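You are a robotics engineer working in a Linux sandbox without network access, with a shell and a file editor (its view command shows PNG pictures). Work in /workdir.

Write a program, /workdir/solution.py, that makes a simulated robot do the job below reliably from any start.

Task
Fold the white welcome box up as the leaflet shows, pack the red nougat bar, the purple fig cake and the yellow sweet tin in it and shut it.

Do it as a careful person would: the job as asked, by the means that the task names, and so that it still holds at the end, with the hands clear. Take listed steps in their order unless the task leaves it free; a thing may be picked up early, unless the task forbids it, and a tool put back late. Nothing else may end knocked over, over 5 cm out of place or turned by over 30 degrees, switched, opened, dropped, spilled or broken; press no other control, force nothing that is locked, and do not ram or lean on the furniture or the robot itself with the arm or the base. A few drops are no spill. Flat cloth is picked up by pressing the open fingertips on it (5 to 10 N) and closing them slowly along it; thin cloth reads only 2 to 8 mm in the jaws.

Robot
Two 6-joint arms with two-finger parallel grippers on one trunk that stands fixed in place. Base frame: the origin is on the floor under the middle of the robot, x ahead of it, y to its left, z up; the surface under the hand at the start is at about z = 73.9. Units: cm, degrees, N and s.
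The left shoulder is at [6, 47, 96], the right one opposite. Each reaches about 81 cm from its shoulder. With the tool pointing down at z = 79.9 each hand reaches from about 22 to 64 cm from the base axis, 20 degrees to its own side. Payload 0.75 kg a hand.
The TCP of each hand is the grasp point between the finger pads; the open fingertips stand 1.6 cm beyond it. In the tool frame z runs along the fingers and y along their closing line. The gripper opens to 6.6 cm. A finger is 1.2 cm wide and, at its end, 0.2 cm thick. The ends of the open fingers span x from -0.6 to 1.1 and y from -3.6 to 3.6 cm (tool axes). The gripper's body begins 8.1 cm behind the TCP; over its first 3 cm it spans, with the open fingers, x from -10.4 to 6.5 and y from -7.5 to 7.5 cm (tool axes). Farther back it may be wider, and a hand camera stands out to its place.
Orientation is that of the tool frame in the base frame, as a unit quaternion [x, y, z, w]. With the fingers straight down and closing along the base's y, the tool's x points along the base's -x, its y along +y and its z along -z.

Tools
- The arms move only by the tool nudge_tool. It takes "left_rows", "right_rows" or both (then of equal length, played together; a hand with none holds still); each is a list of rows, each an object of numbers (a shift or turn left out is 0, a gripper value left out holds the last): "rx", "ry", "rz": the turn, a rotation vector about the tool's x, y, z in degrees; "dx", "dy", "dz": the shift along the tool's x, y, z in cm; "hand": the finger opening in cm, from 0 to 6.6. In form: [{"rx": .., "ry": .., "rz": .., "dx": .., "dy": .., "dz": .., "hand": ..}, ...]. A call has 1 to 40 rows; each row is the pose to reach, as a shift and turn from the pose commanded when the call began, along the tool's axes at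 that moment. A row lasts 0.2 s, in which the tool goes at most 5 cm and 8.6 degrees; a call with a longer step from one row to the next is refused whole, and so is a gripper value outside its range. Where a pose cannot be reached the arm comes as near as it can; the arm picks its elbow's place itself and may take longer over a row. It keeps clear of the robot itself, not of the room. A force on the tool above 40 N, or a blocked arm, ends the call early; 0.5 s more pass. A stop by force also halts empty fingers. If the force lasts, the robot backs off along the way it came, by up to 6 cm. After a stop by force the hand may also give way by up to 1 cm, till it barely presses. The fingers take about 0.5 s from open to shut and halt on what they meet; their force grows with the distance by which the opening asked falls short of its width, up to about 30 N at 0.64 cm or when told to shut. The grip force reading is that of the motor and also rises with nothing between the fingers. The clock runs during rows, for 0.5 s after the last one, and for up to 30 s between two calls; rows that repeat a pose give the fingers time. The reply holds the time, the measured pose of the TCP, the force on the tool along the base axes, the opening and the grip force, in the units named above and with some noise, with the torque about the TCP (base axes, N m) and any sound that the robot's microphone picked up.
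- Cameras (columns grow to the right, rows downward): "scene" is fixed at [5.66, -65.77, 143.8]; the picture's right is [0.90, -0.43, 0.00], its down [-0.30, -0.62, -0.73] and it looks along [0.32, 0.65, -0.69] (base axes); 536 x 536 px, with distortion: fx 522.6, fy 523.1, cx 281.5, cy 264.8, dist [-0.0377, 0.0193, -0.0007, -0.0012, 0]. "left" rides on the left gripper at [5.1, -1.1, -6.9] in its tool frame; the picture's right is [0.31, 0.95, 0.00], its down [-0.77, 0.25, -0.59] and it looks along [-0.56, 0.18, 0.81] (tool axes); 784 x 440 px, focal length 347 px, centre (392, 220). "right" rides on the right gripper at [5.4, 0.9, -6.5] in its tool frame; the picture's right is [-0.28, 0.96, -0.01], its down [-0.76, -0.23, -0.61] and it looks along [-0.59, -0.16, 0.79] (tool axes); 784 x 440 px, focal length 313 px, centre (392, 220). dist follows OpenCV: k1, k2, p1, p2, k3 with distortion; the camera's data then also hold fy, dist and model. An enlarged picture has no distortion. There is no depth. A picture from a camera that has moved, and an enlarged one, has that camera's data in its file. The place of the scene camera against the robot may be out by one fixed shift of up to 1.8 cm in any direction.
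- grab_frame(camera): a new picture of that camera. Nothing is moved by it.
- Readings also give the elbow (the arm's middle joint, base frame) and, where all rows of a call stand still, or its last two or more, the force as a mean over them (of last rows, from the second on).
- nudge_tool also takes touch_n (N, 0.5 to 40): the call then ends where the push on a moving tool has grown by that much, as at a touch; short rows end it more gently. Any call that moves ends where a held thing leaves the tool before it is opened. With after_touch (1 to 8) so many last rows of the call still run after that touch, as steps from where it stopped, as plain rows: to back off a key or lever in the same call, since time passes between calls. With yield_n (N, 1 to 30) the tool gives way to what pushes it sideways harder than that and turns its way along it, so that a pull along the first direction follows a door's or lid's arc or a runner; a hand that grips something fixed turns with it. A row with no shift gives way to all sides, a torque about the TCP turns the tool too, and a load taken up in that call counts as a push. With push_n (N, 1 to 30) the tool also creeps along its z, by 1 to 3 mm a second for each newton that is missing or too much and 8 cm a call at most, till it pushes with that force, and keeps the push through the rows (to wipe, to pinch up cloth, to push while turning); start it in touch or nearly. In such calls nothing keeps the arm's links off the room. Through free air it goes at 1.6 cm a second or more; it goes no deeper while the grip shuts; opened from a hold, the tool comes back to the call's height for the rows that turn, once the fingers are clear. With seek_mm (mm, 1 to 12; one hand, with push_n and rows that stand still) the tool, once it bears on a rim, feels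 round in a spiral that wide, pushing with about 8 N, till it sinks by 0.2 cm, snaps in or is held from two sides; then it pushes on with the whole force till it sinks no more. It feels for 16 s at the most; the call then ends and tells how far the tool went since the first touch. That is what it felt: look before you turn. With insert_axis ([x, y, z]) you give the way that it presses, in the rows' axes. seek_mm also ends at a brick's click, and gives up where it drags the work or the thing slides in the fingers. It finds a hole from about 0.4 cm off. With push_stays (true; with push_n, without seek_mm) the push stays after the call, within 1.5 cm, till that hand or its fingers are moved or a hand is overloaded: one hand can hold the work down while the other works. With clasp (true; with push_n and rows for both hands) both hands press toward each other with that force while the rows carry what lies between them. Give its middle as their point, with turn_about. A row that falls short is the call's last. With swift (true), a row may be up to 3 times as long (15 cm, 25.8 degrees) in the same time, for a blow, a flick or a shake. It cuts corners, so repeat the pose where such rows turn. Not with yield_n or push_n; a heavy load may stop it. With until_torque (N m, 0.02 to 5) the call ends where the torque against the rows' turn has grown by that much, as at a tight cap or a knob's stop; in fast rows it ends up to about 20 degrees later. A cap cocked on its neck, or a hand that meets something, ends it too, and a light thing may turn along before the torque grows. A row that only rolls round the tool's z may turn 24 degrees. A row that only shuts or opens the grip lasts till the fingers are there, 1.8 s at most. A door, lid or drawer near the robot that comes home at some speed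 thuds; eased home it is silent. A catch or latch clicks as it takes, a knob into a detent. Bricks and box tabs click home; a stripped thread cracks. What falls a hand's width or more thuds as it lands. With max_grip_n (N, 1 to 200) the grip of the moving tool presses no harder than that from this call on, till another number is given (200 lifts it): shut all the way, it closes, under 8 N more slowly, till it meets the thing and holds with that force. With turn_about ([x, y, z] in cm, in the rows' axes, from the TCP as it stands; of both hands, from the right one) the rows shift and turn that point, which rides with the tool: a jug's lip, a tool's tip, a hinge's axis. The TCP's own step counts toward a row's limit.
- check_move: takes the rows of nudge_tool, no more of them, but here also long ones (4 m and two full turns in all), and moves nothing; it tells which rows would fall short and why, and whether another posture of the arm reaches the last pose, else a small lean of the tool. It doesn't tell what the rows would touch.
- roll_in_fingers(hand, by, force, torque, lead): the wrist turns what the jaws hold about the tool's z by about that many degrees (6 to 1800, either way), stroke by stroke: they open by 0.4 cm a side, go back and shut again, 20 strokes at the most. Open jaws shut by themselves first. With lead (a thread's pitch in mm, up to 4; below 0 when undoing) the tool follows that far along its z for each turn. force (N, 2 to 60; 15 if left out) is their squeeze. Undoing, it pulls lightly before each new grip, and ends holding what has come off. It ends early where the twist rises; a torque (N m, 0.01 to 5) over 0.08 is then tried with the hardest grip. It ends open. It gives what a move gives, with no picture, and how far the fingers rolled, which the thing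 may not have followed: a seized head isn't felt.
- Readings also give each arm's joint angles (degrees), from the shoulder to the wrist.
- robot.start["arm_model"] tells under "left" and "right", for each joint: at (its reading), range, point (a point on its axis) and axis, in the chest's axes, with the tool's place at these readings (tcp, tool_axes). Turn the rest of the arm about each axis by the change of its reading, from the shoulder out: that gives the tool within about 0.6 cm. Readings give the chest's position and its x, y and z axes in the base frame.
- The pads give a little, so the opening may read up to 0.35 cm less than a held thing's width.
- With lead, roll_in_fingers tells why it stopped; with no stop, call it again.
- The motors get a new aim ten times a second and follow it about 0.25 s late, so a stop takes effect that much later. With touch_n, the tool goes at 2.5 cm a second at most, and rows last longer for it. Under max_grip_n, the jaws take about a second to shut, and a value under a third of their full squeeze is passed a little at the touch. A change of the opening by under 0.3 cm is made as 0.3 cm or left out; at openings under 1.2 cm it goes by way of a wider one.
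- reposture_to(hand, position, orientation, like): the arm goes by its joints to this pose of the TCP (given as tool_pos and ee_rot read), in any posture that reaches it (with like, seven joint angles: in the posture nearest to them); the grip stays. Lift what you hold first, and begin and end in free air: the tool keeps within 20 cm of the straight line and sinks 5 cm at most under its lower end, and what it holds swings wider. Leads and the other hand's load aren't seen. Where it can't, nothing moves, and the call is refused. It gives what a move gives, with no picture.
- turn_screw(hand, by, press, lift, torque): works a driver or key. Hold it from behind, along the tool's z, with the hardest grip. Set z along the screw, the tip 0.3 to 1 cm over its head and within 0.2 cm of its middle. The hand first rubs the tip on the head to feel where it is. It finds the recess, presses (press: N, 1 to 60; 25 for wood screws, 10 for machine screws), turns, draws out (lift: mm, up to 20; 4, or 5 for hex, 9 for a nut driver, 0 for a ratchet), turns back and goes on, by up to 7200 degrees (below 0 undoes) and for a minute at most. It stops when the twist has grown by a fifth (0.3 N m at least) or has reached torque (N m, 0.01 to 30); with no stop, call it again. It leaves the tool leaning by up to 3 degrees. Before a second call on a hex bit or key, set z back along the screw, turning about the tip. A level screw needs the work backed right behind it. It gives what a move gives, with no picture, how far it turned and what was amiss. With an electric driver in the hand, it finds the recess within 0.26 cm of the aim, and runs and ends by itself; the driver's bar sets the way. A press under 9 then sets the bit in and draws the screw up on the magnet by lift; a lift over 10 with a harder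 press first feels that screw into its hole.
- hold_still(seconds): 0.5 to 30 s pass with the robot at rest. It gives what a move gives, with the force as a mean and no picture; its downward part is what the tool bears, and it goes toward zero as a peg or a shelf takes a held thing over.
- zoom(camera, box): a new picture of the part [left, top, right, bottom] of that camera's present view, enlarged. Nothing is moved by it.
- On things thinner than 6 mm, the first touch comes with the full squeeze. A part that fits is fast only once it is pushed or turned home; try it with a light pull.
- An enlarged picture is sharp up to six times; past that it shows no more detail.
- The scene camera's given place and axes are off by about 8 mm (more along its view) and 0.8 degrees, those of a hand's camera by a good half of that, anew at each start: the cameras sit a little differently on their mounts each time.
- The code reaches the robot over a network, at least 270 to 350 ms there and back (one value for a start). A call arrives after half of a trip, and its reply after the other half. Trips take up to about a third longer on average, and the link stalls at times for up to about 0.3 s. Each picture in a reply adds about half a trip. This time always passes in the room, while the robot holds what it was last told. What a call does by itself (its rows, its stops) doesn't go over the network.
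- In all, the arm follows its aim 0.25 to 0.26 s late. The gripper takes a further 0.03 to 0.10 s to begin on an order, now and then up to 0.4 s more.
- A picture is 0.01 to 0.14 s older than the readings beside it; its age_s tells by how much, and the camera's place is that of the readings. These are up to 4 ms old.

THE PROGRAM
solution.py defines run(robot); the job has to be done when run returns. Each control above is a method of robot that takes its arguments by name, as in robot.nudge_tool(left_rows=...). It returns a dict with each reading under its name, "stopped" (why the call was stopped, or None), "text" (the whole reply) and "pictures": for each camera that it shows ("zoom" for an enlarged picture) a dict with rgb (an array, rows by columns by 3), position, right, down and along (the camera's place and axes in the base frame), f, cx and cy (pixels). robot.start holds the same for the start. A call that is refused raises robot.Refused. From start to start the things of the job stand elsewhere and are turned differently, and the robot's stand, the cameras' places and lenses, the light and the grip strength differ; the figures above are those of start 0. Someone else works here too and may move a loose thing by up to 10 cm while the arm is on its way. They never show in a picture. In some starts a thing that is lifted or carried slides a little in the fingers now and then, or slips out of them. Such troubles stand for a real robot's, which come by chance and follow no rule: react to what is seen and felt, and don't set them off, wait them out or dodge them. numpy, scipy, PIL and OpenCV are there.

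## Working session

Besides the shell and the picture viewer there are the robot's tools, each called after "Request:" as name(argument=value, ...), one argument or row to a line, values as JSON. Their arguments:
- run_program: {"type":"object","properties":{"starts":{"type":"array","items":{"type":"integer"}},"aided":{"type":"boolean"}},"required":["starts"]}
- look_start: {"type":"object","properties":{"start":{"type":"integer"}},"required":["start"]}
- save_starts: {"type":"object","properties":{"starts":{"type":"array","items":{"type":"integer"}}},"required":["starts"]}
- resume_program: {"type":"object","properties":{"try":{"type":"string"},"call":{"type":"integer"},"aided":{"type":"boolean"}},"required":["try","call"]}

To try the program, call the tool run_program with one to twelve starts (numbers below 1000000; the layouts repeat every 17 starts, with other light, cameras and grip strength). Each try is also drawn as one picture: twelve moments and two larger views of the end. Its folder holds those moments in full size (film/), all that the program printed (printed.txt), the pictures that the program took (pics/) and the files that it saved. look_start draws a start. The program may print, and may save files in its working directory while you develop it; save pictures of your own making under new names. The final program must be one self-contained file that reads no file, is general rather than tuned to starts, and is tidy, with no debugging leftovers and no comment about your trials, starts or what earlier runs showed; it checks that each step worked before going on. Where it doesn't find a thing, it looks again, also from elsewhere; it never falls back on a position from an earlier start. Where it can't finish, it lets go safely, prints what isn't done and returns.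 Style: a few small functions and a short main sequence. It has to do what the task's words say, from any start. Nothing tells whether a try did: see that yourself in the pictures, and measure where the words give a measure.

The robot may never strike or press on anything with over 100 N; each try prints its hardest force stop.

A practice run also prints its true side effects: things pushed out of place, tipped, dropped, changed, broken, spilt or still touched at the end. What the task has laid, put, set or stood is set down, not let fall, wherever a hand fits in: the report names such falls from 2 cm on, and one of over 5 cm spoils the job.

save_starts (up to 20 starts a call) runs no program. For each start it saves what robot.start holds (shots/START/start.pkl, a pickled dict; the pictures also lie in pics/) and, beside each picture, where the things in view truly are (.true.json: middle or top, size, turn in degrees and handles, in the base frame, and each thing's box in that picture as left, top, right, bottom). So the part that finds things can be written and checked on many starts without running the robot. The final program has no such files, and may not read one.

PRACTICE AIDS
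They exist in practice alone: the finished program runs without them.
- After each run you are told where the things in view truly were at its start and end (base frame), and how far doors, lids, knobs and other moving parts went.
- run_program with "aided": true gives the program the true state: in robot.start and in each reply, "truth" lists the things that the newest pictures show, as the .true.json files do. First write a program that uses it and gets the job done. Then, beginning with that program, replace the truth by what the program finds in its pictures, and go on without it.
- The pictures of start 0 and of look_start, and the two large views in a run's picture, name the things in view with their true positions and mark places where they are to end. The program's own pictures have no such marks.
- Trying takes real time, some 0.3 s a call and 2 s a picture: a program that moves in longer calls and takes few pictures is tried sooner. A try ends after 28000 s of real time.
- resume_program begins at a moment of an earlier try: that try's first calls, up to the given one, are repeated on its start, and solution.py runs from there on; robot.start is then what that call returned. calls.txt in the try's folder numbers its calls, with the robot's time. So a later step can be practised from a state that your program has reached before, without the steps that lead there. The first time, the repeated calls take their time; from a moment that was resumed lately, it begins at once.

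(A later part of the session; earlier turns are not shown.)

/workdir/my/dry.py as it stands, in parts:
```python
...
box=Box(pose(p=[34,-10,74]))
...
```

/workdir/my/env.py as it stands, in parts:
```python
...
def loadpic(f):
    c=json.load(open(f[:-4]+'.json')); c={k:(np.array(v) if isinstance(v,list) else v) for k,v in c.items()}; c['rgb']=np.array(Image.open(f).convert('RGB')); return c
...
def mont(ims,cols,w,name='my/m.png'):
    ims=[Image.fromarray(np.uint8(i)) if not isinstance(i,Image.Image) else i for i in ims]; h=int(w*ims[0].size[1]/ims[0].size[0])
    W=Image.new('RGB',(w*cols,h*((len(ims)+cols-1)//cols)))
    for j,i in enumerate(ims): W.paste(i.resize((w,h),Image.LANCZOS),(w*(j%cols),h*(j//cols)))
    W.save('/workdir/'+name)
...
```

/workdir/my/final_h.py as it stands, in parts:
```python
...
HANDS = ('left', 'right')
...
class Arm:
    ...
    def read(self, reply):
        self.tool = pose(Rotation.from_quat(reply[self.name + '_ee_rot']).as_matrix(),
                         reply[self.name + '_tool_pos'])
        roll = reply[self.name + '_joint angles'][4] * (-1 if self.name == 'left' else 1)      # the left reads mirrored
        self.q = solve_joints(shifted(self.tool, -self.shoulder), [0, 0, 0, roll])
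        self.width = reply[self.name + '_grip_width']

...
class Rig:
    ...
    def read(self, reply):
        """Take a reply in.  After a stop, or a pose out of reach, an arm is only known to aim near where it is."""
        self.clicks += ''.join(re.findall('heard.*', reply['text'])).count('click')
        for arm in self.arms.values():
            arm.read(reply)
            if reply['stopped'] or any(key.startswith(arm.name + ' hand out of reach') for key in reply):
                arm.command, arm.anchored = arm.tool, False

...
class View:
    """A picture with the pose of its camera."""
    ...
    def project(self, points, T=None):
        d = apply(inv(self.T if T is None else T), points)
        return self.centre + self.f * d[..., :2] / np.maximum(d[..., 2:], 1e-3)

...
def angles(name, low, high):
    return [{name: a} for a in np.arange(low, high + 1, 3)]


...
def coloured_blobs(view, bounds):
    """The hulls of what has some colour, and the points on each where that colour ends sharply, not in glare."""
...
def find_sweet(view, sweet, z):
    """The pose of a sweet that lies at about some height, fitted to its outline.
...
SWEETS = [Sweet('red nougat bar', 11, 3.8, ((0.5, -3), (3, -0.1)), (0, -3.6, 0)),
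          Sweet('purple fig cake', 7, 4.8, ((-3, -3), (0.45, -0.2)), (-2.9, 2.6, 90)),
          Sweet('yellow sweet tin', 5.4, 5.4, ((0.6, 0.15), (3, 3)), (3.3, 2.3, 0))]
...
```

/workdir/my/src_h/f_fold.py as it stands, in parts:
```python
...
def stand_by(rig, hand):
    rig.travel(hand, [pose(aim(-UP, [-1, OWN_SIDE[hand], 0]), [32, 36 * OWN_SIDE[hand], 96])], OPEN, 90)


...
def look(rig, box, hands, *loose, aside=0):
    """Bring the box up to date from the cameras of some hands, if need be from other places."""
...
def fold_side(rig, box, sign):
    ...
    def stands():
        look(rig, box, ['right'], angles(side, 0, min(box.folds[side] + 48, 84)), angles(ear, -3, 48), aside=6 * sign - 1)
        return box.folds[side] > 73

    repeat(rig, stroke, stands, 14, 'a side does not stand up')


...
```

```bash
cd /workdir; cat src/g_sweets.py src/h_main.py; cat my/rec.log | tail -14; cat my/dry.py
```

```text
# ---------------------------------------------------------------- the sweets

class Sweet:
    """A thing to pack: its size, the bounds of its warmth and greenness, its place in the box and where it was seen."""

    def __init__(self, name, length, width, colour, berth):
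        self.name, self.length, self.width, self.colour = name, length, width, colour
        self.berth, self.at = pose(rot(z=berth[2]), [*berth[:2], HALF]), None
        self.turns = range(0, 360, 15 if length == width else 180)
        ring = [(cos(a), sin(a)) for a in self.turns] if length == width else list(product((-1, 1), (-1, 1)))
        self.corners = np.array([(x * length / 2, y * width / 2, z) for x, y in ring for z in (0, 1.95)])

    @property
    def outline(self):
        return np.float32(apply(self.at, self.corners)[:, :2])

    def distance(self, T):
        """How far the sweet's outline is from that at another pose."""
        return norm(self.outline[:, None] - apply(T, self.corners)[:, :2], axis=2).min(1).max()

    def gap(self, T, opening):
        """How far the fingertips of a hand at some pose are from the sweet."""
        tips = apply(T, list(product((-0.6, 0.6), (-opening / 2, opening / 2), [0])))[:, :2]
        return -max(cv2.pointPolygonTest(cv2.convexHull(self.outline), tip.tolist(), True) for tip in tips)


SWEETS = [Sweet('red nougat bar', 11, 3.8, ((0.5, -3), (3, -0.1)), (0, -3.6, 0)),
          Sweet('purple fig cake', 7, 4.8, ((-3, -3), (0.45, -0.2)), (-2.9, 2.6, 90)),
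          Sweet('yellow sweet tin', 5.4, 5.4, ((0.6, 0.15), (3, 3)), (3.3, 2.3, 0))]
FAR = 68                                        # from the shoulder, for a hand to take a sweet
LOOKOUTS = [((30, 38, 36), (37, 38)), ((30, 15, 36), (35, 12)), ((41, 21, 34), (55, 16)), ((42, 38, 36), (50, 38)),
            ((28, 26, 36), (30, 26)), ((26, 8, 28), (30, -2)), ((38, 14, 28), (50, 0))]


def view_from(rig, hand, eye, target, z):
    """A picture taken from a point above the table toward one on it."""
    arm = rig.arms[hand]
    camera = pose(aim(np.subtract([*target, 0], eye), [-1, 0, 0]) @ rot(z=90), eye + z * UP)
    rig.travel(hand, [camera @ inv(arm.mount) @ pose(p=arm.tip)], OPEN, z + 11)
    return rig.view(hand)


def look_for(rig, sweets, z, lookouts, at_least=1):
    """Look from one place after another until some sweets are found; returns the views."""
    missing, views = set(sweets), []
    for eye, target in lookouts:
        views.append(view_from(rig, 'left', eye, target, z))
        for sweet in SWEETS:
            T = find_sweet(views[-1], sweet, z)
            if T is not None:
                sweet.at = shifted(T, (z - T[2, 3]) * UP)
                missing.discard(sweet)
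        if not missing and len(views) >= at_least:
            return views
    raise Failed('the ' + ' and the '.join(sweet.name for sweet in missing) + ' cannot be found')


def plan_grip(arm, sweet, goals):
    """The plainest opening and poses in which to take a sweet clear of the others and to set it down at one of some goals."""
    def workable(poses):
        return [(T, q) for T in filter(clears_trunk, poses) for q, room in [arm.posture_for([shifted(T, 8 * UP), T])] if room > 8]

    off_middle = (0, 0.9, -0.9, 1.8, -1.8) if sweet.length > sweet.width else [0]     # farther out it swings in the grip
    skews = [a for a in (0, 12, -12, 24, -24, 36, -36) if sweet.width / cos(a) < 5.6]
    ways = product((0, 12, -12, 24, -24, 35, -35), (0, 10, -10), skews, off_middle, (0, 0.3, 0.6, 9))
    for lean, tilt, skew, along, crowding in sorted(ways, key=lambda way: np.abs(way) @ [1, 3, 1.5, 25, 100]):
        R, opening = aim(-UP, [1, 0, 0]) @ rot(y=lean) @ rot(x=tilt), min(sweet.width / cos(skew) + 1.8, OPEN)
        grip = pose(R, UP + R[:, 2] / R[2, 2] * (0.55 * abs(sin(lean)) + 2.8 * abs(sin(tilt)) - 0.55))
        takes = [sweet.at @ pose(rot(z=turn)) @ pose(rot(z=skew), [along, 0, 0]) @ grip for turn in sweet.turns]
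        takes = workable(T for T in takes if all(other.gap(T, opening) > 1.1 - crowding for other in SWEETS if other is not sweet))
        puts = takes and workable(goal @ pose(rot(z=turn)) @ pose(p=[along, 0, 0]) @ grip for goal in goals for turn in (0, 180))
        if puts:
            log('~grip', sweet.name, lean, tilt, skew, along, crowding)  # DEV
            take, put = min(product(takes, puts), key=lambda pair: norm(pair[0][1] - pair[1][1]))
            return opening, take[0], put[0]
    raise Failed(f'the {sweet.name} is out of reach')


def approach(rig, hand, sweet, goals):
    """Bring a hand over a sweet, following it if it has moved; returns the grip, or None if it does not show."""
    z = sweet.at[2, 3]
    for above in (5.5, 5.5, 9, 14):
        opening, take, put = plan_grip(rig.arms[hand], sweet, goals)
        rig.travel(hand, [shifted(take, above * UP), take], OPEN, z + 11)
        now = find_sweet(rig.view(hand), sweet, z)
        log('take', sweet.name, sweet.at[:2, 3], now is not None and (now - sweet.at)[:3, 3], '->', put[:2, 3])  # DEV
        if now is not None:
            if sweet.distance(now) < 2.2:
                return opening, shifted(take, np.clip((now - sweet.at)[:3, 3], [-3, -3, -0.25], [3, 3, 0.4])), put
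            sweet.at = shifted(now, (z - now[2, 3]) * UP)
    return None


def move_sweet(rig, hand, sweet, goals):
    """Take a sweet gently to one of some poses, unless it is missed or slips out."""
    arm, grip = rig.arms[hand], approach(rig, hand, sweet, goals)
    if grip is None:
        return
    opening, take, put = grip
    rig.move(speed=1, **{hand: [Key(shifted(take, 2.5 * UP), opening), take]})
    rig.move(rest=8, options={'max_grip_n': 4.5}, **{hand: Key(take, 0)})
    log('gripped', arm.width, rig.reply[hand + '_grip_force'], (arm.tip_pose() - take)[:3, 3])  # DEV
    rig.carrying = True
    goal = min(goals, key=lambda goal: abs(goal[:3, 0] @ put[:3, 1]))
    for T, end in ((shifted(put, 0.1 * UP), goal), (take, sweet.at)):     # if the way is barred, it goes back to where it was
        with suppress(Stopped):
            if abs(arm.width - sweet.width) < 0.7:
                rig.travel(hand, [shifted(T, 2 * UP), T], 0, sweet.at[2, 3] + 13)
                rig.move(speed=0.6, **{hand: T})
                sweet.at = end
            break
    rig.carrying, arm.grip, T = False, arm.width, arm.tip_pose()
    rig.move(options={'max_grip_n': 200}, **{hand: [Key(T, arm.width + 0.9)] * 3 + [shifted(T, 6 * UP)]})


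def out_of_the_way(points):
    """How far points lie outside the part of the table that the folding needs."""
    x, y = points[..., 0], points[..., 1]
    return np.maximum(y - 25, np.minimum(x - 48, y - 14))


def set_aside(rig, sweet, grid, room):
    """Take a sweet to a bare spot out of the way; one that is too far for the left hand is brought nearer by the right."""
    def reach(hand, points=grid):
        return norm(points[..., :2] - rig.arms[hand].shoulder[:2], axis=-1)

    def goals(room, handy):
        merit = np.minimum(room, sweet.length / 3 + 3.3) - 0.02 * norm(grid[..., :2] - [33, 30], axis=2)
        spot = grid[np.unravel_index((merit * (handy & (grid[..., 0] > 28))).argmax(), merit.shape)]
        return [pose(rot(z=turn), spot) for turn in range(0, 180, 30)]

    if reach('left', sweet.at[:3, 3]) < max(FAR, reach('right', sweet.at[:3, 3])):
        move_sweet(rig, 'left', sweet, goals(np.minimum(room, out_of_the_way(grid)), reach('left') < 58))
    else:
        stand_by(rig, 'left')
        move_sweet(rig, 'right', sweet, goals(room, (reach('left') < FAR - 2) & (reach('right') < 66)))
        stand_by(rig, 'right')


def clear_table(rig, z):
    """Set those sweets aside that lie where the box is to be folded."""
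    for _ in range(10):
        views = look_for(rig, SWEETS, z, LOOKOUTS, 3)
        in_the_way = [sweet for sweet in SWEETS if out_of_the_way(sweet.outline).min() < -1 or sweet.at[0, 3] < 26]
        if not in_the_way:
            return
        try:
            set_aside(rig, in_the_way[0], *bare_table(views, z))
        except Stopped:
            let_go(rig)
    raise Failed('the sweets cannot be set aside')


def pack_sweet(rig, box, sweet):
    def stroke():
        move_sweet(rig, 'left', sweet, [box.T @ sweet.berth])

    def packed():
        look(rig, box, HANDS)
        x, y = box.T[:2, 3]
        look_for(rig, [sweet], box.level(-HALF), [((x - 4, y + 7, 24), (x + 4, y))] + LOOKOUTS)
        log('packed', sweet.name, round(sweet.distance(box.T @ sweet.berth), 2))  # DEV
        return sweet.distance(box.T @ sweet.berth) < 1.3

    if not packed():
        repeat(rig, stroke, packed, 8, f'the {sweet.name} is not in its place in the box')


def pack(rig, box):
    for sweet in SWEETS:
        pack_sweet(rig, box, sweet)


# ---------------------------------------------------------------- getting ready

class Survey:
    """Calibrates the arms on the flat blank and finds where that lies, from all views taken so far."""
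    SPREAD = np.array([0.7, 0.6, 0.6, 2, 2, 3, 0.5, 0.5, 0.5, 0.4, 0.4, 1, 0.9, 0.9, 0.9])
    POSES = [(90, 30, 18), (135, 10, 14), (45, 10, 14), (180, 20, 14),              # camera's bearing, lean, height
             (225, 25, 10), (270, 0, 14), (270, 40, 9), (315, 30, 10), (0, 0, 16), (180, 35, 10), (90, 15, 10)]

    def __init__(self, rig):
        self.rig, self.z, self.places, self.views = rig, 74., [], []
        self.brightest = dict.fromkeys(HANDS, 0)

    @property
    def blank(self):
        x, y, turn = self.places[-1]
        return pose(rot(z=turn), [x, y, self.z])

    def moved_to(self, T):
        self.places.append(np.array([*T[:2, 3], atan2(T[1, 0], T[0, 0])]))

    def add(self, arm, view):
        """Take a view in; if the blank does not show where it was, it is sought anywhere."""
        self.brightest[arm.name] = np.maximum(self.brightest[arm.name], view.rgb.mean(2))
        camera, information, share = camera_over_blank(view, self.blank) if self.places else (None, None, 0)
        if share < 0.6:
            camera, information, share = camera_over_blank(view, find_blank(view, self.z))
        if share < 0.6:
            log('~survey miss', arm.name, share)  # DEV
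            return False
        slack = 7 if sum(v[0] is arm for v in self.views) < 2 else 2.5
        if not self.places or norm(apply(view.T @ inv(camera) - self.blank, [[0, 8, 0], [0, -8, 0]]), axis=1).max() > slack:
            log('new place', (view.T @ inv(camera))[:3, 3])  # DEV
            self.moved_to(view.T @ inv(camera))
        log('~survey', arm.name, round(share, 2), rotvec(inv(self.blank @ camera) @ view.T), (self.blank @ camera - view.T)[:3, 3])  # DEV
        noise = 2 * inv(information + 1e-3 * np.eye(6)) + np.diag([0.12] * 3 + [0.05] * 3) ** 2
        self.views.append((arm, arm.q, len(self.places) - 1, camera, np.linalg.cholesky(inv(noise)).T))
        self.solve()
        return True

    def solve(self):
        def misfit(x):
            errors, places = dict(zip(HANDS, x[:30].reshape(2, 15))), x[31:].reshape(-1, 3)
            out = [x[:30] / np.tile(self.SPREAD, 2), [x[30] - 74], (places - self.places).ravel() / 20]
            for arm, q, place, camera, weight in self.views:
                blank = pose(rot(z=places[place, 2]), [*places[place, :2], x[30]])
                D = inv(blank @ camera) @ arm.true_tool(q, errors[arm.name]) @ arm.mount
                r = weight @ np.r_[rotvec(D), D[:3, 3]]
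                out.append(r / (1 + r @ r / 30) ** 0.25)
            return np.concatenate(out)

        left, right = self.rig.arms.values()
        x = least_squares(misfit, np.r_[left.errors, right.errors, self.z, np.ravel(self.places)], method='lm', ftol=1e-4).x
        left.errors, right.errors, self.z, self.places = x[:15], x[15:30], x[30], list(x[31:].reshape(-1, 3))

    def tour(self, hand, wanted):
        """Look at the blank from several sides with one hand, find its fingertips and take it out of the way."""
        arm, side, good = self.rig.arms[hand], OWN_SIDE[hand], 0
        for bearing, lean, height in self.POSES * 2:
            x, y, z = self.blank[:3, 3]
            toward = np.array([cos(bearing), side * sin(bearing), 0])
            R = aim(0.2 * toward + [0.1, -side * sin(lean) / cos(lean), -1], toward)
            along, eye = R @ arm.mount[:3, 2], R @ (arm.mount[:3, 3] - TIP)
            target = [np.clip(x, 33, 36), side * max(side * y + 2, -5), z]
            T = pose(R, (target - eye + 0.8 * along * (height + eye[2]) / along[2]) * [1, 1, 0] + (z + height) * UP)
            if arm.reaches(T):
                self.rig.travel(hand, [T], OPEN, z + 12)
                view = self.rig.view(hand)
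                good += self.add(arm, view)
                tip = find_fingertips(view, self.brightest[hand], arm) if good >= wanted else None
                if tip is not None:
                    arm.tip = tip
                    return stand_by(self.rig, hand)
        raise Failed(f'the {hand} hand cannot be calibrated')


def get_ready(rig):
    """Find the blank, clear the table round it, slide it to the middle and calibrate both arms on it."""
    survey = Survey(rig)
    stand_by(rig, 'left')
    lookouts = [((33, -20, 42), (38, -18)), ((30, -35, 36), (36, -28)), ((28, -12, 32), (34, -5))]
    if not any(survey.add(rig.arms['right'], view_from(rig, 'right', *lookout, survey.z)) for lookout in lookouts):
        raise Failed('the flat box cannot be found')
    for hand in ('right', 'left'):
        survey.tour(hand, 4)
    clear_table(rig, survey.z - HALF)
    stand_by(rig, 'left')
    box = Box(survey.blank)
    look(rig, box, ['right'])
    feel_card(rig, box, 'right')
    place(rig, box, 34, -10)
    survey.moved_to(box.T)
    for hand in ('right', 'left'):
        survey.tour(hand, 9)
    box.T = survey.blank
    residuals(survey)  # DEV
    feel_card(rig, box, 'left')
    stand_by(rig, 'left')
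    feel_card(rig, box, 'right')
    return box


# ---------------------------------------------------------------- the job

STEPS = [('fold the sides up', fold_sides), ('fold the ears in', fold_ears), ('roll the front wall over', fold_front),
         ('fold the wings and the flap in', crease_lid), ('raise the back wall and the lid', raise_lid),
         ('pack the sweets', pack), ('shut the lid', shut_lid)]


def run(robot):
    rig, to_do = Rig(robot), list(STEPS)
    try:
        box = get_ready(rig)
        while to_do:
            to_do[0][1](rig, box)
            to_do.pop(0)
    except (Failed, robot.Refused) as why:
        let_go(rig)
        print(f'Stopped, as {why}. Not done:', ', '.join(name for name, _ in to_do))
    else:
        print('The box is folded, packed and shut.')
runs/103_start314159 55 62 left over 0 
runs/103_start23456 60 49 left over 0 
runs/103_start51234 28 19 left over 0 
runs/103_start555555 52 90 left over 0 
runs/103_start662 64 59 left over 0 
runs/103_start663 59 69 left over 0 
runs/103_start664 55 69 left over 0 
runs/103_start665 60 70 left over 0 
runs/103_start666 60 69 left over 0 
runs/103_start7014 55 69 left over 0 
runs/103_start867530 55 92 left over 0 
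runs/100_start630 0 43 left over 105 AssertionError(('runs/100_start630/pics/123_left.png', 'right'))
runs/103_start90017 58 69 left over 0 
"""dry.py FIRST LAST [CK]: kinematic dry run with clearances"""
import sys
exec(open('/workdir/my/env.py').read())
DRY=True
def boxes(w):
    B=[((-2.4,1.4),(-7.5,7.5),(8.9,11.3)),((-11,-2),(-3.2,3.2),(10.5,15)),((3.3,6.5),(-2.3,2.3),(7.4,11.5)),((-3,3.5),(-3.7,3.7),(11,24))]
    for s in np.arange(0,9,1.):
        for k in (-1,1): B.append(((-min(.55+.42*(s+.5),3.2),.55+.19*min(s+.5,5)),tuple(sorted((k*w/2,k*(w/2+min(.15+.445*(s+.5),2.7))))),(s,s+1)))
    B=np.array(B,float); B[:,2]=-B[:,2,::-1]; return B
def pts(B): return np.concatenate([np.stack(np.meshgrid(*[np.linspace(a,b,2+int((b-a)/1.5)) for a,b in bb]),-1).reshape(-1,3) for bb in B])
def sdf(B,P):
    d=np.maximum(B[None,:,:,0]-P[:,None],P[:,None]-B[None,:,:,1]); return (norm(np.maximum(d,0),axis=2)+np.minimum(d.max(2),0)).min(1)
G=np.mgrid[-14:14:.5,-35:20:.5].reshape(2,-1).T+.01
PP={n:np.r_[np.c_[G[within_outline(PANELS[n][3],G)],np.zeros(within_outline(PANELS[n][3],G).sum())],EDGE_POINT[EDGE_PANEL==NAMES.index(n)]] for n in NAMES}
def links(a,q):
    p=chain(q)[1]+a.shoulder; return np.r_[np.linspace(p[1],p[2],10),np.linspace(p[2],p[3],12)]
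Q={h:[] for h in HANDS}; BOX=[None]; TOT=[0]
_aim=Arm.aim_at
def aim_at(s,q,push): Q[s.name].append(q); return _aim(s,q,push)
Arm.aim_at=aim_at
def send(rig,rows,options={}):
    import inspect
    fr=[f for f in inspect.stack()[2:] if f.function not in('<module>','main','w','repeat','stroke')]
    box=next((f.frame.f_locals['box'] for f in inspect.stack() if isinstance(f.frame.f_locals.get('box'),Box)),None)
    n=len(next(iter(rows.values()))); TOT[0]+=n*.2+.9
    m=dict(ball=99,hands=99,table=99,plat=99,leaf=99,body=99,fing=99); who={}
    for i in range(n):
        S={}
        for h,a in rig.arms.items():
            q=Q[h][i] if h in rows else a.goal; w=rows[h][i][1] if h in rows else a.grip
            T=a.tip_pose(q); B=boxes(max(w,0)); S[h]=(T,B,apply(T,pts(B)),links(a,q))
        (T1,B1,P1,L1),(T2,B2,P2,L2)=S.values()
        m['hands']=min(m['hands'],sdf(B1,apply(inv(T1),P2)).min(),sdf(B1,apply(inv(T1),L2)).min()-3.3,sdf(B2,apply(inv(T2),L1)).min()-3.3,norm(L1[:,None]-L2,axis=2).min()-6.6)
        for h in rows:
            T,B,P,L=S[h]; z0=box.T[2,3] if box else 74
            m['table']=min(m['table'],apply(T,pts(B[:4]))[:,2].min()-z0,L[:,2].min()-3.3-z0)
            m['plat']=min(m['plat'],np.maximum(P[:,0]-16.8,P[:,2]-87).min(),np.maximum(L[12:,0]-16,L[12:,2]-84).min()-3.3)
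            A=np.r_[P,L+[3.3,0,0]]; m['leaf']=min(m['leaf'],np.max([50+(A[:,2]-z0)*.36-A[:,0],A[:,2]-z0-27,A[:,1]-12],0).min())
            m['ball']=min(m['ball'],np.max([46.5-P[:,0],6-P[:,1],P[:,2]-z0-7],0).min())
            if box:
                F=panel_frames(box.folds)
                for j,nm in enumerate(NAMES):
                    X=apply(inv(T)@box.T@F[j],PP[nm])
                    for k,bb in (('body',B[:4]),('fing',B[4:])):
                        d=sdf(bb,X).min()
                        if k=='body': d=min(d,norm(apply(inv(T),L)[:,None]-X[::5],axis=2).min()-3.3)
                        if d<m[k]: m[k]=d; who[k]=nm
    o=' '.join(f"{k}={v:.1f}{who.get(k,'')}" for k,v in m.items() if v<(LIM if k!='fing' else .6 if fr and fr[0].function=='travel' else -99))
    for h in rows:
        a=rig.arms[h]; q=np.array(Q[h]); r=min(a.room(x) for x in q); pm=abs(q[:,4]).min()
        if r<8: o+=f' {h} room={r:.0f} {np.round(min(q,key=a.room))}'
        if pm<15: o+=f' {h} pitch={pm:.0f}'
        if '-q' in sys.argv: print(h,np.round(q[::3]).astype(int).tolist())
        a.q=a.goal; a.grip=rows[h][-1][1]; a.width=max(a.grip,.2); Q[h].clear()
    if o or '-v' in sys.argv: print('>'.join(f.function for f in fr[::-1]),''.join(h[0] for h in rows),n,o,[np.round(rig.arms[h].q).astype(int).tolist() for h in rows] if '-v' in sys.argv else '')
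LIM=float(__import__("os").environ.get("LIM",2.2))
Rig.send=send; Rig.view=lambda s,c:None
log=lambda *a:print(*a) if 'STOP' in a[0] else None
def after(name,f):
    g=globals()[name]
    def w(rig,box,*a,**k):
        r=g(rig,box,*a,**k); f(rig,box,*a); return r
    globals()[name]=w
track=lambda *a:True; likeliest=lambda *a:{}
after('prise',lambda r,b,n,*a:b.folds.update({n:23 if 'ear' in n else b.folds[n]+18 if 'side' in n else 36}))
after('overfold',lambda r,b,n,al,L,f,top,*a:b.folds.update({n:{106:56,135:64,140:81,150:77}.get(top,95)},**({'back ear'+n[-1]:5} if 'side' in n else {})))
after('tuck_ear',lambda r,b,h,n:b.folds.update({n:89}))
after('raise_front',lambda r,b:b.folds.update(front=47,top=22,inner=12))
after('roll_front',lambda r,b:b.folds.update(ROLLED))
after('press_tabs',lambda r,b,*a:setattr(r,'clicks',2))
after('tuck_flap',lambda r,b:b.folds.update(back=88,lid=94,flap=86))
after('leave_side',lambda r,b,h,*a:h=='left' and b.folds.update(back=max(35,b.folds['back'])))
rig=loadck(sys.argv[3] if len(sys.argv)>3 and sys.argv[3][0]!='-' else 'runs/063_start0/ck_cal.pkl')[0]; rig.clicks=0
first,last=map(int,sys.argv[1:3])
if first==0:
    Survey.add=lambda *a:True; find_fingertips=lambda v,b,a:a.tip
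    for x,y in ((30,-1),(47,-24),(34,-10)):
        sv=Survey(rig); sv.moved_to(pose(p=[x,y,74])); print('tour',x,y); stand_by(rig,'left')
        for h in ('right','left'): sv.tour(h,9 if x==34 else 4)
    for l in LOOKOUTS: view_from(rig,'left',*l,74)
box=Box(pose(p=[34,-10,74]))
for h in HANDS: stand_by(rig,h)
AT={s:pose(rot(z=30*i),[30+7*i,32,73.85]) for i,s in enumerate(SWEETS)}
find_sweet=lambda v,s,*a:AT[s]
def _moved(rig,hand,sweet,goals): AT[sweet]=goals[0]
after('move_sweet',_moved)
for i in range(1,last+1):
    if i<first:
        box.folds.update([{'side+':77,'side-':77},{n:89 for n in NAMES if 'ear' in n},ROLLED,{'wing+':95,'wing-':95,'flap':56},{'back':35},{}][i-1]); box.T=pose(p=[37,-1,74] if i>4 else [35,-10,74])
    else: print('--',STEPS[i-1][0],round(TOT[0])); STEPS[i-1][1](rig,box)
print('time',TOT)
```

```bash
cd /workdir; nproc; cat > my/t1.py <<'E'
import pickle,glob,numpy as np
for f in sorted(glob.glob('runs/10[023]_*/rec.pkl')):
    T,W=pickle.load(open(f,'rb'))
    o=[]
    for t in T:
        if t['by']=='stands':
            s=list(t['groups'][0][0])[0]
            o.append(f"{s[-1]}{t['after'][1][s]:.0f}({t['share']:.2f}{'' if t['ok'] else 'X'})")
    tk=[t for t in T if t['by']=='tucked' and t['ok']]
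    print(f.split('/')[1],' '.join(o),'|',' '.join(f"{list(t['groups'][0][0])[0][-1]}{t['after'][1][list(t['groups'][0][0])[0]]:.0f}" for t in tk))
E
python3 my/t1.py; cat my/rec.log | tail -14
```

```text
2
100_start630  | 
103_start23456 +-1(0.94) +22(0.88) +38(0.90) +63(0.90) +70(0.91) +77(0.90) --0(0.95) -25(0.90) -43(0.87) -68(0.85) -73(0.83) -77(0.81) | -78 -78 +77 +78
103_start314159 +-0(0.89) +23(0.87) +38(0.85) +63(0.74) +75(0.91) -1(0.91) -26(0.97) -44(0.89) -66(0.87) -79(0.87) | -79 -79 +75 +75
103_start51234 +-1(0.95) +19(0.91) +32(0.90) +61(0.87) +70(0.87) +76(0.93) -2(0.95) -24(0.96) -41(0.92) -84(0.82) | -52 -53 -49 -48 -47 -47
103_start555555 +-0(0.91) +24(0.89) +36(0.83) +67(0.76) +81(0.88) -0(0.93) -25(0.92) -40(0.88) -63(0.82) -73(0.85) | -74 -74 +81 +81
103_start662 +-1(0.95) +-0(0.94) +12(0.87) +31(0.84) +61(0.74) +63(0.77) +71(0.86) +76(0.89) -2(0.97) -22(0.93) -36(0.90) -62(0.83) -69(0.88) -71(0.87) -74(0.87) | -75 -75 +78 +78
103_start663 +-1(0.96) +19(0.89) +34(0.86) +68(0.84) +78(0.86) -0(0.98) -24(0.92) -39(0.89) -64(0.88) -73(0.87) | -73 -73 +79 +79
103_start664 +-0(0.94) +25(0.91) +44(0.89) +63(0.84) +74(0.93) --0(0.98) -26(0.97) -44(0.91) -69(0.89) -79(0.84) | -80 -80 +75 +75
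103_start665 +-0(0.93) +20(0.94) +37(0.92) +64(0.88) +73(0.92) +79(0.93) -1(0.95) -25(0.93) -38(0.90) -66(0.85) -75(0.84) | -76 -76 +80 +80
103_start666 +-1(1.00) +22(0.99) +39(0.96) +64(0.97) +73(0.95) +79(0.96) --0(0.97) -25(0.96) -43(0.92) -62(0.80) -72(0.89) -79(0.88) | -79 -80 +79 +80
103_start7014 +-1(0.99) +24(0.97) +37(0.93) +64(0.90) +75(0.93) -1(0.95) -26(0.91) -45(0.86) -72(0.88) -80(0.90) | -81 -81 +75 +76
103_start867530 +-1(0.99) +24(0.95) +37(0.88) +61(0.84) +75(0.91) -1(0.94) -25(0.93) -43(0.91) -64(0.82) -78(0.89) | -78 -78 +76 +76
103_start90017 +-1(0.91) +22(0.86) +34(0.84) +60(0.76) +70(0.85) +77(0.86) -1(0.95) -25(0.94) -43(0.91) -69(0.85) -79(0.84) | -79 -79 +78 +78
runs/103_start314159 55 62 left over 0 
runs/103_start23456 60 49 left over 0 
runs/103_start51234 28 19 left over 0 
runs/103_start555555 52 90 left over 0 
runs/103_start662 64 59 left over 0 
runs/103_start663 59 69 left over 0 
runs/103_start664 55 69 left over 0 
runs/103_start665 60 70 left over 0 
runs/103_start666 60 69 left over 0 
runs/103_start7014 55 69 left over 0 
runs/103_start867530 55 92 left over 0 
runs/100_start630 0 43 left over 105 AssertionError(('runs/100_start630/pics/123_left.png', 'right'))
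runs/103_start90017 58 69 left over 0 
```

```bash
cd /workdir; cat src/d_see.py
```

```text
# ---------------------------------------------------------------- seeing

def camera_pose(picture):
    U, _, V = np.linalg.svd(np.c_[picture['right'], picture['down'], picture['along']])
    return pose(U @ V, picture['position'])


def sample(image, pixels):
    return cv2.remap(image, np.float32(pixels - 0.5), None, cv2.INTER_LINEAR, borderMode=cv2.BORDER_REPLICATE)


class View:
    """A picture with the pose of its camera."""

    def __init__(self, picture, T):
        self.T, self.f, self.centre = T, picture['f'], np.array([picture['cx'], picture['cy']])
        self.rgb = cv2.GaussianBlur(np.float32(picture['rgb']), (0, 0), 0.7)
        self.rgb *= max(125 / (1 + np.percentile(self.rgb.max(2), 80)), 1)      # a dark picture is brightened
        self.size = np.array(self.rgb.shape[1::-1])
        r, g, b = np.moveaxis(np.log(self.rgb + 25), 2, 0)
        self.green = g - (r + b) / 2
        self.tint = np.dstack([r - b, self.green])
        self.white = (r + b) / 2 - np.clip(self.green, -0.15, 0.3)
        black = np.uint8((self.rgb.max(2) < 60) & (abs(self.green + 0.03) < 0.12))
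        self.robot = cv2.dilate(cv2.morphologyEx(black, cv2.MORPH_OPEN, np.ones((15, 15))), np.ones((7, 7))) > 0

    def project(self, points, T=None):
        d = apply(inv(self.T if T is None else T), points)
        return self.centre + self.f * d[..., :2] / np.maximum(d[..., 2:], 1e-3)

    def on_plane(self, pixels, z):
        rays = np.c_[(pixels - self.centre) / self.f, np.ones(len(pixels))] @ self.T[:3, :3].T
        return self.T[:3, 3] + rays * ((z - self.T[2, 3]) / np.minimum(rays[:, 2:], -0.05))

    def shows(self, pixels):
        """Whether pixels lie in the picture and off the robot's own black parts."""
        inside = (abs(pixels - self.size / 2) < self.size / 2 - 3).all(-1)
        u, v = np.moveaxis(np.where(inside[..., None], pixels, 0).astype(int), -1, 0)
        return inside & ~self.robot[v, u]

    def edge_pixels(self, frames, which, T=None):
        """Where edge points lie in the picture, and their outward normals there."""
        at, along, out = (self.project(edge_points(frames, which, 0.05 * d), T)
                          for d in (0, EDGE_TANGENT[which], EDGE_NORMAL[which]))
        normal = (along - at)[:, ::-1] * [1, -1]
        normal /= norm(normal, axis=1)[:, None] + 1e-9
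        return at, normal * np.sign(np.sum(normal * (out - at), 1))[:, None]

    def find_edges(self, pixels, normals, reach):
        """How far along each normal the white ends, and how clearly."""
        s = np.arange(-1.5 * reach - 1.5, 1.5 * reach + 1.6, 0.5)
        profile = sample(self.white, pixels[:, None] + normals[:, None] * s[:, None])
        drop, s = (profile[:, :-4] - profile[:, 4:]) / 2, s[3:-3]
        before, here, after = drop[:, :-2], drop[:, 1:-1], drop[:, 2:]
        peak = (here > before) & (here >= after)
        best = np.arange(len(pixels)), (np.minimum(here, 0.12) * peak * np.exp(-0.5 * (s / reach) ** 2)).argmax(1)
        fine = np.clip((before - after)[best] / ((before - 2 * here + after)[best] - 1e-9), -1, 1) / 4
        return s[best[1]] + fine, np.clip((here[best] - 0.025) / 0.04, 0, 1) * peak[best]

    def edge_maps(self, blur):
        """For 16 directions, how near each pixel is to an edge where the white ends in that direction."""
        smooth = cv2.GaussianBlur(self.white, (0, 0), 0.8)
        gx, gy = cv2.Sobel(smooth, -1, 1, 0) / 8, cv2.Sobel(smooth, -1, 0, 1) / 8
        slope = np.hypot(gx, gy) + 1e-6
        strength = np.clip((slope - 0.015) / 0.04, 0, 1) * ~self.robot
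        maps = [np.float32(strength * (gx * cos(a) + gy * sin(a) < -0.9 * slope)) for a in np.arange(16) * 22.5]
        return np.array([cv2.GaussianBlur(cv2.dilate(m, np.ones((2 * blur - 1,) * 2)), (0, 0), blur) for m in maps])

    def edge_match(self, maps, pixels, normals):
        shown = self.shows(pixels)
        u, v = np.moveaxis(np.where(shown[..., None], pixels, 0).astype(int), -1, 0)
        return maps[np.round(atan2(normals[..., 1], normals[..., 0]) / 22.5).astype(int) % 16, v, u] * shown, shown

    def silhouette(self, frames, without=()):
        """Where the box, bar some panels, covers the picture at a quarter of its size."""
        mask = np.zeros(self.size[::-1] // 4, np.uint8)
        for i, panel in enumerate(PANELS.values()):
            if i not in without:
                corners = self.project(apply(frames[i], [(*corner, 0) for corner in panel[3]]))
                cv2.fillPoly(mask, [np.int32(np.clip(2 * corners - 4, -1e5, 1e5))], 1, shift=3)
        return mask

    def card_map(self, silhouette):
        """1 where the picture has the colour found in a silhouette, -1 where it has another."""
        r, g, b = np.log(cv2.split(cv2.resize(self.rgb + 5, None, None, 0.25, 0.25, cv2.INTER_AREA)))
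        tint, free = np.dstack([(r - b) / 3, g - (r + b) / 2]), ~self.robot[2::4, 2::4]
        on, around = free & (silhouette > 0), free & (cv2.dilate(silhouette, np.ones((41, 41))) > silhouette)
        if not (on.any() and around.any()):
            return 0 * r
        unlike = norm(tint - np.median(tint[on], 0), axis=2)
        return np.clip(2.4 - 4 * unlike / max(np.percentile(unlike[around], 75), 0.1), -1, 1) * free


def fit_edges(views, model, x, spread, reaches=(12, 9, 7, 5, 4, 3, 2, 1.5, 1.5)):
    """Fit model(x) = (panel frames, camera poses) to the cut edges in the views, x being 0 +- spread beforehand.

    Returns x, its information matrix and the share of the edges in sight that fit."""
    prior = np.diag(1 / np.asarray(spread, float) ** 2)
    for reach in reaches:
        frames, cameras = model(x)
        nudged = [model(x + 0.01 * d) for d in np.eye(len(x))]
        J, found = [np.zeros((0, len(x)))], [np.zeros((2, 0))]
        for i, view in enumerate(views):
            which = edges_in_sight(frames, cameras[i][:3, 3])
            which = which[view.shows(view.project(edge_points(frames, which), cameras[i]))]
            if len(which):
                at, normal = view.edge_pixels(frames, which, cameras[i])
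                J.append(np.transpose([np.sum((view.project(edge_points(F, which), C[i]) - at) * normal, 1) / 0.01
                                       for F, C in nudged]))
                found.append(view.find_edges(at, normal, reach))
        J, (miss, clear) = np.vstack(J), np.hstack(found)
        step = np.zeros(len(x))
        for _ in range(5):
            weight = clear / (1 + ((miss - J @ step) * 2.5 / reach) ** 2) ** 2 / (reach / 2) ** 2
            information = J.T @ (J * weight[:, None])
            step = np.linalg.solve(information + prior, J.T @ (weight * miss) - prior @ x)
        x = x + step
    return x, information, np.sum((clear > 0.5) & (abs(miss - J @ step) < 1.3)) / max(len(miss), 200)


def find_blank(view, z):
    """Rough pose of the flat blank: its shape is matched to what is white, with green table around it."""
    grid = np.stack([*np.mgrid[-30:110:0.5, -85:75:0.5], np.full((280, 320), z)], -1)
    pixels = view.project(grid)
    known = view.shows(pixels) & (grid[..., 0] > 17) & (norm(grid[..., :2] - view.T[:2, 3], axis=2) < 60)
    lit = known & (sample(view.rgb.max(2), pixels) > 80)
    green = np.uint8(np.clip(500 * sample(view.green, pixels) + 100, 0, 255))
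    split = cv2.threshold(green[lit], 0, 255, cv2.THRESH_OTSU)[0]
    card = np.float32(lit * np.where(green > split, -1, 1))
    best = (-np.inf,)
    for turn in range(-180, 180, 3):
        shape = np.zeros((161, 161), np.float32)
        for panel in PANELS.values():
            corners = (np.array(panel[3]) @ rot(z=turn)[:2, :2].T)[:, ::-1] * 2 + 80
            cv2.fillPoly(shape, [np.int32(np.round(corners * 8))], 1, shift=3)
        shape = 3 * shape - 2 * cv2.dilate(shape, np.ones((11, 11)))
        _, score, _, (j, i) = cv2.minMaxLoc(cv2.matchTemplate(card, shape, cv2.TM_CCORR))
        best = max(best, (score, turn, i + 80, j + 80))
    return pose(rot(z=best[1]), grid[best[2:]])


def camera_over_blank(view, box):
    """The camera's pose in the flat blank's frame, its information matrix and the share of edge that fits."""
    flat, guess = panel_frames({}), inv(box) @ view.T
    which = edges_in_sight(flat, guess[:3, 3])[::2]
    at, normals = view.edge_pixels(flat, which, guess)
    near = (abs(at - view.size / 2) < view.size / 2 + 40).all(1)
    turns = np.mgrid[-6:6:17j, -6:6:17j, -6:6:7j].reshape(3, -1).T
    rays = apply(inv(guess), EDGE_POINT[which[near]]) @ Rotation.from_rotvec(np.radians(turns)).as_matrix()
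    score = view.edge_match(view.edge_maps(3), view.centre + view.f * rays[..., :2] / rays[..., 2:], normals[near])[0]
    x, information, share = fit_edges([view], lambda x: (flat, [guess @ twist(x)]),
                                      np.r_[turns[score.sum(1).argmax()], 0, 0, 0], [8, 8, 8, 4, 4, 4])
    return guess @ twist(x), information, share
```

```bash
cd /workdir; cat > my/t2.py <<'E'
import pickle,glob,numpy as np
T,W=pickle.load(open('runs/103_start51234/rec.pkl','rb'))
for t in T[-14:]:
    print(t['by'],t['ok'],round(t['share'],2),[v[0][-13:] for v in t['V']],np.round(t['after'][0][:2,3],1),{k:round(v) for k,v in t['after'][1].items() if abs(v)>2})
E
python3 my/t2.py; tail -5 runs/103_start51234/printed.txt; ls runs/103_start51234; cat my/rec.log | tail -3
```

```text
slide True 0.9 ['281_right.png'] [37.4 -9.8] {'side+': 76, 'back ear+': 2}
stands True 0.95 ['295_right.png'] [37.6 -9.4] {'side+': 77, 'side-': 2, 'back ear-': 23}
stands True 0.96 ['307_right.png'] [38.8 -9.8] {'side+': 77, 'side-': 24, 'back ear-': 22}
slide True 0.83 ['317_right.png', '/318_left.png'] [37.9 -9.5] {'side+': 77, 'side-': 24, 'back ear-': 22}
stands True 0.92 ['330_right.png'] [39.  -9.9] {'side+': 77, 'side-': 41, 'back ear-': 22}
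slide True 0.89 ['336_right.png'] [ 37.1 -11.2] {'side+': 76, 'side-': 42, 'back ear-': 22}
stands True 0.82 ['343_right.png'] [ 38.6 -11.4] {'side+': 77, 'side-': 84, 'back ear-': 21}
slide True 0.77 ['349_right.png'] [ 36.9 -10.5] {'side+': 76, 'side-': 84, 'back ear-': 21}
tucked True 0.78 ['/360_left.png', '361_right.png'] [ 37.3 -10. ] {'side+': 76, 'side-': 52, 'back ear-': 77}
tucked True 0.77 ['/374_left.png', '375_right.png'] [37.3 -9.9] {'side+': 76, 'side-': 53, 'back ear-': 86}
tucked True 0.8 ['386_right.png', '/387_left.png'] [37.4 -9.9] {'side+': 76, 'side-': 49, 'back ear-': 86}
tucked True 0.8 ['398_right.png', '/399_left.png'] [ 37.4 -10.1] {'side+': 76, 'side-': 48, 'back ear-': 86}
tucked True 0.83 ['410_right.png', '/411_left.png'] [ 37.4 -10.2] {'side+': 76, 'side-': 47, 'back ear-': 86}
tucked True 0.83 ['421_right.png', '/422_left.png'] [ 37.4 -10.2] {'side+': 76, 'side-': 47, 'back ear-': 86}
Stopped, as an ear does not stay in. Not done: fold the ears in, roll the front wall over, fold the wings and the flap in, raise the back wall and the lid, pack the sweets, shut the lid
calls.txt
film
film.png
pics
printed.txt
rec.pkl
solution.py
runs/103_start90017 58 69 left over 0 
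runs/100_start631 57 79 left over 0 
runs/100_start632 54 79 left over 0 
```

```bash
cd /workdir; python3 - <<'E'
p='src/f_fold.py'; s=open(p).read()
old="""aside=6 * sign - 1)
        return box.folds[side] > 73
"""
new="""aside=6 * sign - 1)
        if box.folds[side] > 73:                # from right above, the crease of a shaded side looks like an upright edge
            look(rig, box, HANDS, angles(side, 45, 84), angles(ear, -3, 48))
        return box.folds[side] > 73
"""
assert old in s; open(p,'w').write(s.replace(old,new))
E
LIM=4 python3 my/dry.py 1 2 runs/078_start212/ck_0.pkl
```

```text
-- fold the sides up 6
fold_sides>fold_side>prise r 16 table=1.7 leaf=3.3 body=1.7floor 
fold_sides>fold_side>prise r 24 table=1.7 leaf=3.3 body=1.7floor 
fold_sides>fold_side>lift_off>pin l 6 table=3.5 body=3.3front 
fold_sides>fold_side>lift_off l 4 table=3.5 body=3.3front 
fold_sides>fold_side>prise>travel r 10 leaf=2.0 
fold_sides>fold_side>prise r 7 leaf=1.4 
fold_sides>fold_side>prise r 24 table=2.0 leaf=1.7 body=1.9floor 
fold_sides>fold_side>prise r 30 table=2.0 plat=3.8 leaf=2.2 body=1.9floor 
fold_sides>fold_side>lift_off>pin l 6 table=3.5 body=3.3top 
fold_sides>fold_side>lift_off r 9 leaf=2.6 
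fold_sides>fold_side>lift_off l 4 table=3.5 body=3.3top 
fold_sides>fold_side>prise>travel r 11 leaf=2.1 
fold_sides>fold_side>prise r 7 leaf=1.4 
fold_sides>fold_side>prise r 21 table=2.0 leaf=1.8 body=2.0floor 
fold_sides>fold_side>prise r 28 table=2.0 plat=3.7 leaf=2.2 body=2.0floor 
fold_sides>fold_side>lift_off>pin l 6 table=3.5 body=3.3inner 
fold_sides>fold_side>lift_off r 9 leaf=2.6 
fold_sides>fold_side>lift_off l 4 table=3.5 body=3.3inner 
fold_sides>fold_side>overfold>travel r 13 leaf=1.7 
fold_sides>fold_side>overfold r 11 leaf=2.0 
fold_sides>fold_side>overfold r 21 table=1.7 plat=3.9 leaf=2.9 body=1.7floor 
fold_sides>fold_side>overfold r 19 table=1.7 plat=3.9 leaf=2.9 body=1.7floor 
fold_sides>fold_side>stands>look>withdraw>travel r 13 leaf=3.6 
fold_sides>fold_side>overfold>travel r 13 leaf=3.7 body=3.7side+ 
fold_sides>fold_side>overfold r 11 leaf=4.0 body=2.9side+ 
fold_sides>fold_side>overfold r 21 table=2.2 plat=2.6 body=2.2floor 
fold_sides>fold_side>overfold r 18 table=2.1 plat=2.6 body=2.2floor 
fold_sides>fold_side>place>slide>pin>travel r 11 hands=3.9 
fold_sides>fold_side>place>slide r 8 body=3.8side+ 
fold_sides>fold_side>place>slide r 3 body=3.8side+ 
fold_sides>fold_side>place>slide>look>withdraw>travel r 11 hands=3.0 
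fold_sides>fold_side>prise r 16 hands=4.0 table=1.7 body=1.7floor 
fold_sides>fold_side>prise r 24 hands=3.2 table=1.7 body=1.7floor 
fold_sides>fold_side>lift_off>pin>travel l 11 body=3.9front ear+ 
fold_sides>fold_side>lift_off>pin l 6 table=3.5 body=3.0front ear+ 
fold_sides>fold_side>lift_off l 4 table=3.5 body=3.0front ear+ 
fold_sides>fold_side>prise>travel r 10 plat=2.7 
fold_sides>fold_side>prise r 7 plat=2.4 
fold_sides>fold_side>prise r 16 table=2.0 plat=2.7 body=1.9floor 
fold_sides>fold_side>prise r 24 table=2.0 plat=2.7 body=1.9floor 
fold_sides>fold_side>lift_off>pin>travel l 17 body=3.9front ear+ 
fold_sides>fold_side>lift_off>pin l 6 table=3.5 body=3.0front ear+ 
fold_sides>fold_side>lift_off r 9 plat=2.7 
fold_sides>fold_side>lift_off l 4 table=3.5 body=3.0front ear+ 
fold_sides>fold_side>prise>travel r 11 plat=2.7 
fold_sides>fold_side>prise r 7 plat=2.4 
fold_sides>fold_side>prise r 16 table=2.0 plat=2.8 body=2.0floor 
fold_sides>fold_side>prise r 24 table=2.0 plat=2.7 body=2.0floor 
fold_sides>fold_side>lift_off>pin>travel l 16 ball=1.5 
fold_sides>fold_side>lift_off>pin l 6 ball=1.5 table=3.5 body=3.3inner 
fold_sides>fold_side>lift_off r 9 plat=2.7 
fold_sides>fold_side>lift_off l 4 ball=1.5 table=3.5 body=3.3inner 
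fold_sides>fold_side>lift_off>stand_by>travel l 20 ball=3.0 
fold_sides>fold_side>overfold>travel r 12 plat=2.4 
fold_sides>fold_side>overfold r 11 plat=2.7 
fold_sides>fold_side>overfold r 21 table=1.7 plat=3.9 body=1.7floor 
fold_sides>fold_side>overfold r 19 table=1.7 plat=3.6 body=1.7floor 
fold_sides>fold_side>stands>look>withdraw>travel r 12 plat=3.6 
fold_sides>fold_side>overfold>travel r 12 body=3.7side- 
fold_sides>fold_side>overfold r 11 body=2.9side- 
fold_sides>fold_side>overfold r 21 table=2.2 leaf=3.9 body=1.0side+ 
fold_sides>fold_side>overfold r 18 table=2.1 leaf=3.8 body=1.0side+ 
-- fold the ears in 332
fold_ears>fold_ear>pin>travel l 9 ball=2.4 
fold_ears>fold_ear>pin l 6 ball=1.5 
fold_ears>fold_ear>tuck_ear>travel r 20 plat=2.1 fing=0.2side- 
fold_ears>fold_ear>tuck_ear r 26 plat=3.1 
fold_ears>fold_ear>tucked>look>withdraw>travel l 10 ball=3.0 
fold_ears>fold_ear>tuck_ear>travel l 20 plat=2.1 fing=0.2side- 
fold_ears>fold_ear>tuck_ear l 26 plat=3.1 
fold_ears>fold_ear>place>slide>pin>travel r 11 hands=3.9 body=3.6back ear- 
fold_ears>fold_ear>place>slide>pin r 6 body=2.7back ear- 
fold_ears>fold_ear>place>slide r 7 body=1.9back ear- 
fold_ears>fold_ear>place>slide r 3 body=1.9back ear- 
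fold_ears>fold_ear>tuck_ear>travel r 29 leaf=1.6 fing=0.2side+ right pitch=2 
fold_ears>fold_ear>tuck_ear r 26 leaf=2.6 
fold_ears>fold_ear>tucked>look>withdraw>travel r 24  right pitch=2 
fold_ears>fold_ear>tuck_ear>travel l 20 ball=0.2 leaf=1.6 fing=0.2side+ 
fold_ears>fold_ear>tuck_ear l 26 ball=0.3 leaf=2.6 
fold_ears>fold_ear>tuck_ear l 15 ball=1.6 
time [451.30000000000007]
```

```bash
cd /workdir; python3 - <<'E'
p='src/f_fold.py'; s=open(p).read()
old="""            look(rig, box, HANDS, angles(side, 45, 84), angles(ear, -3, 48))
"""
new=old+"""            stand_by(rig, 'left')
"""
assert old in s; open(p,'w').write(s.replace(old,new))
E
cat > my/t3.py <<'E'
exec(open('/workdir/my/env.py').read())
import pickle
T,W=pickle.load(open('runs/103_start555555/rec.pkl','rb'))
ws=[w for w in W if w['i']==2][-8:]
ims=[]
for w in ws:
    v=View(loadpic(w['V'][0]),w['V'][1]); s=SWEETS[2]; s.at=w['at']; print(w['V'][0]); r=find_sweet(v,s,w['z'])
    im=np.ascontiguousarray(loadpic(w['V'][0])['rgb'])
    c=v.project(s.at[None,:3,3])[0]
    for h,rim in coloured_blobs(v,s.colour):
        cv2.polylines(im,[h],True,(0,0,255),1)
    M=np.float32([[1,0,100-c[0]],[0,1,100-c[1]]]); ims.append(cv2.warpAffine(im,M,(200,200)))
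mont(ims,4,350)
E
python3 my/t3.py
```

```text
runs/103_start555555/pics/715_left.png
~  sweet yellow sweet tin [39.27  1.58  2.5  76.2 ] 0.31 0.89
runs/103_start555555/pics/717_left.png
~  sweet yellow sweet tin [ 51.    23.94   8.81 184.66] 0.2 1.01
runs/103_start555555/pics/719_left.png
~  sweet yellow sweet tin [58.44 20.09  0.04  2.71] 1.27 0.58
~  sweet yellow sweet tin [ 39.23   1.93   2.97 120.73] 0.61 1.05
runs/103_start555555/pics/721_left.png
~  sweet yellow sweet tin [53.21 20.84  8.51  1.61] 0.06 0.84
~  sweet yellow sweet tin [40.06  3.01  3.77 64.25] 0.35 1.0
runs/103_start555555/pics/723_left.png
~  sweet yellow sweet tin [ 53.83  23.72   7.78 153.5 ] 0.15 0.69
~  sweet yellow sweet tin [39.7  -0.25  0.03 80.29] 0.76 1.04
runs/103_start555555/pics/725_left.png
~  sweet yellow sweet tin [56.96 20.12  0.01 88.37] 0.64 0.46
runs/103_start555555/pics/727_left.png
~  sweet yellow sweet tin [ 39.65   1.35   1.18 124.16] 0.66 1.06
runs/103_start555555/pics/729_left.png
~  sweet yellow sweet tin [39.82  2.57  3.75 82.27] 0.26 0.92
~  sweet yellow sweet tin [ 57.18  21.96   0.   -56.92] 2.28 0.83
```

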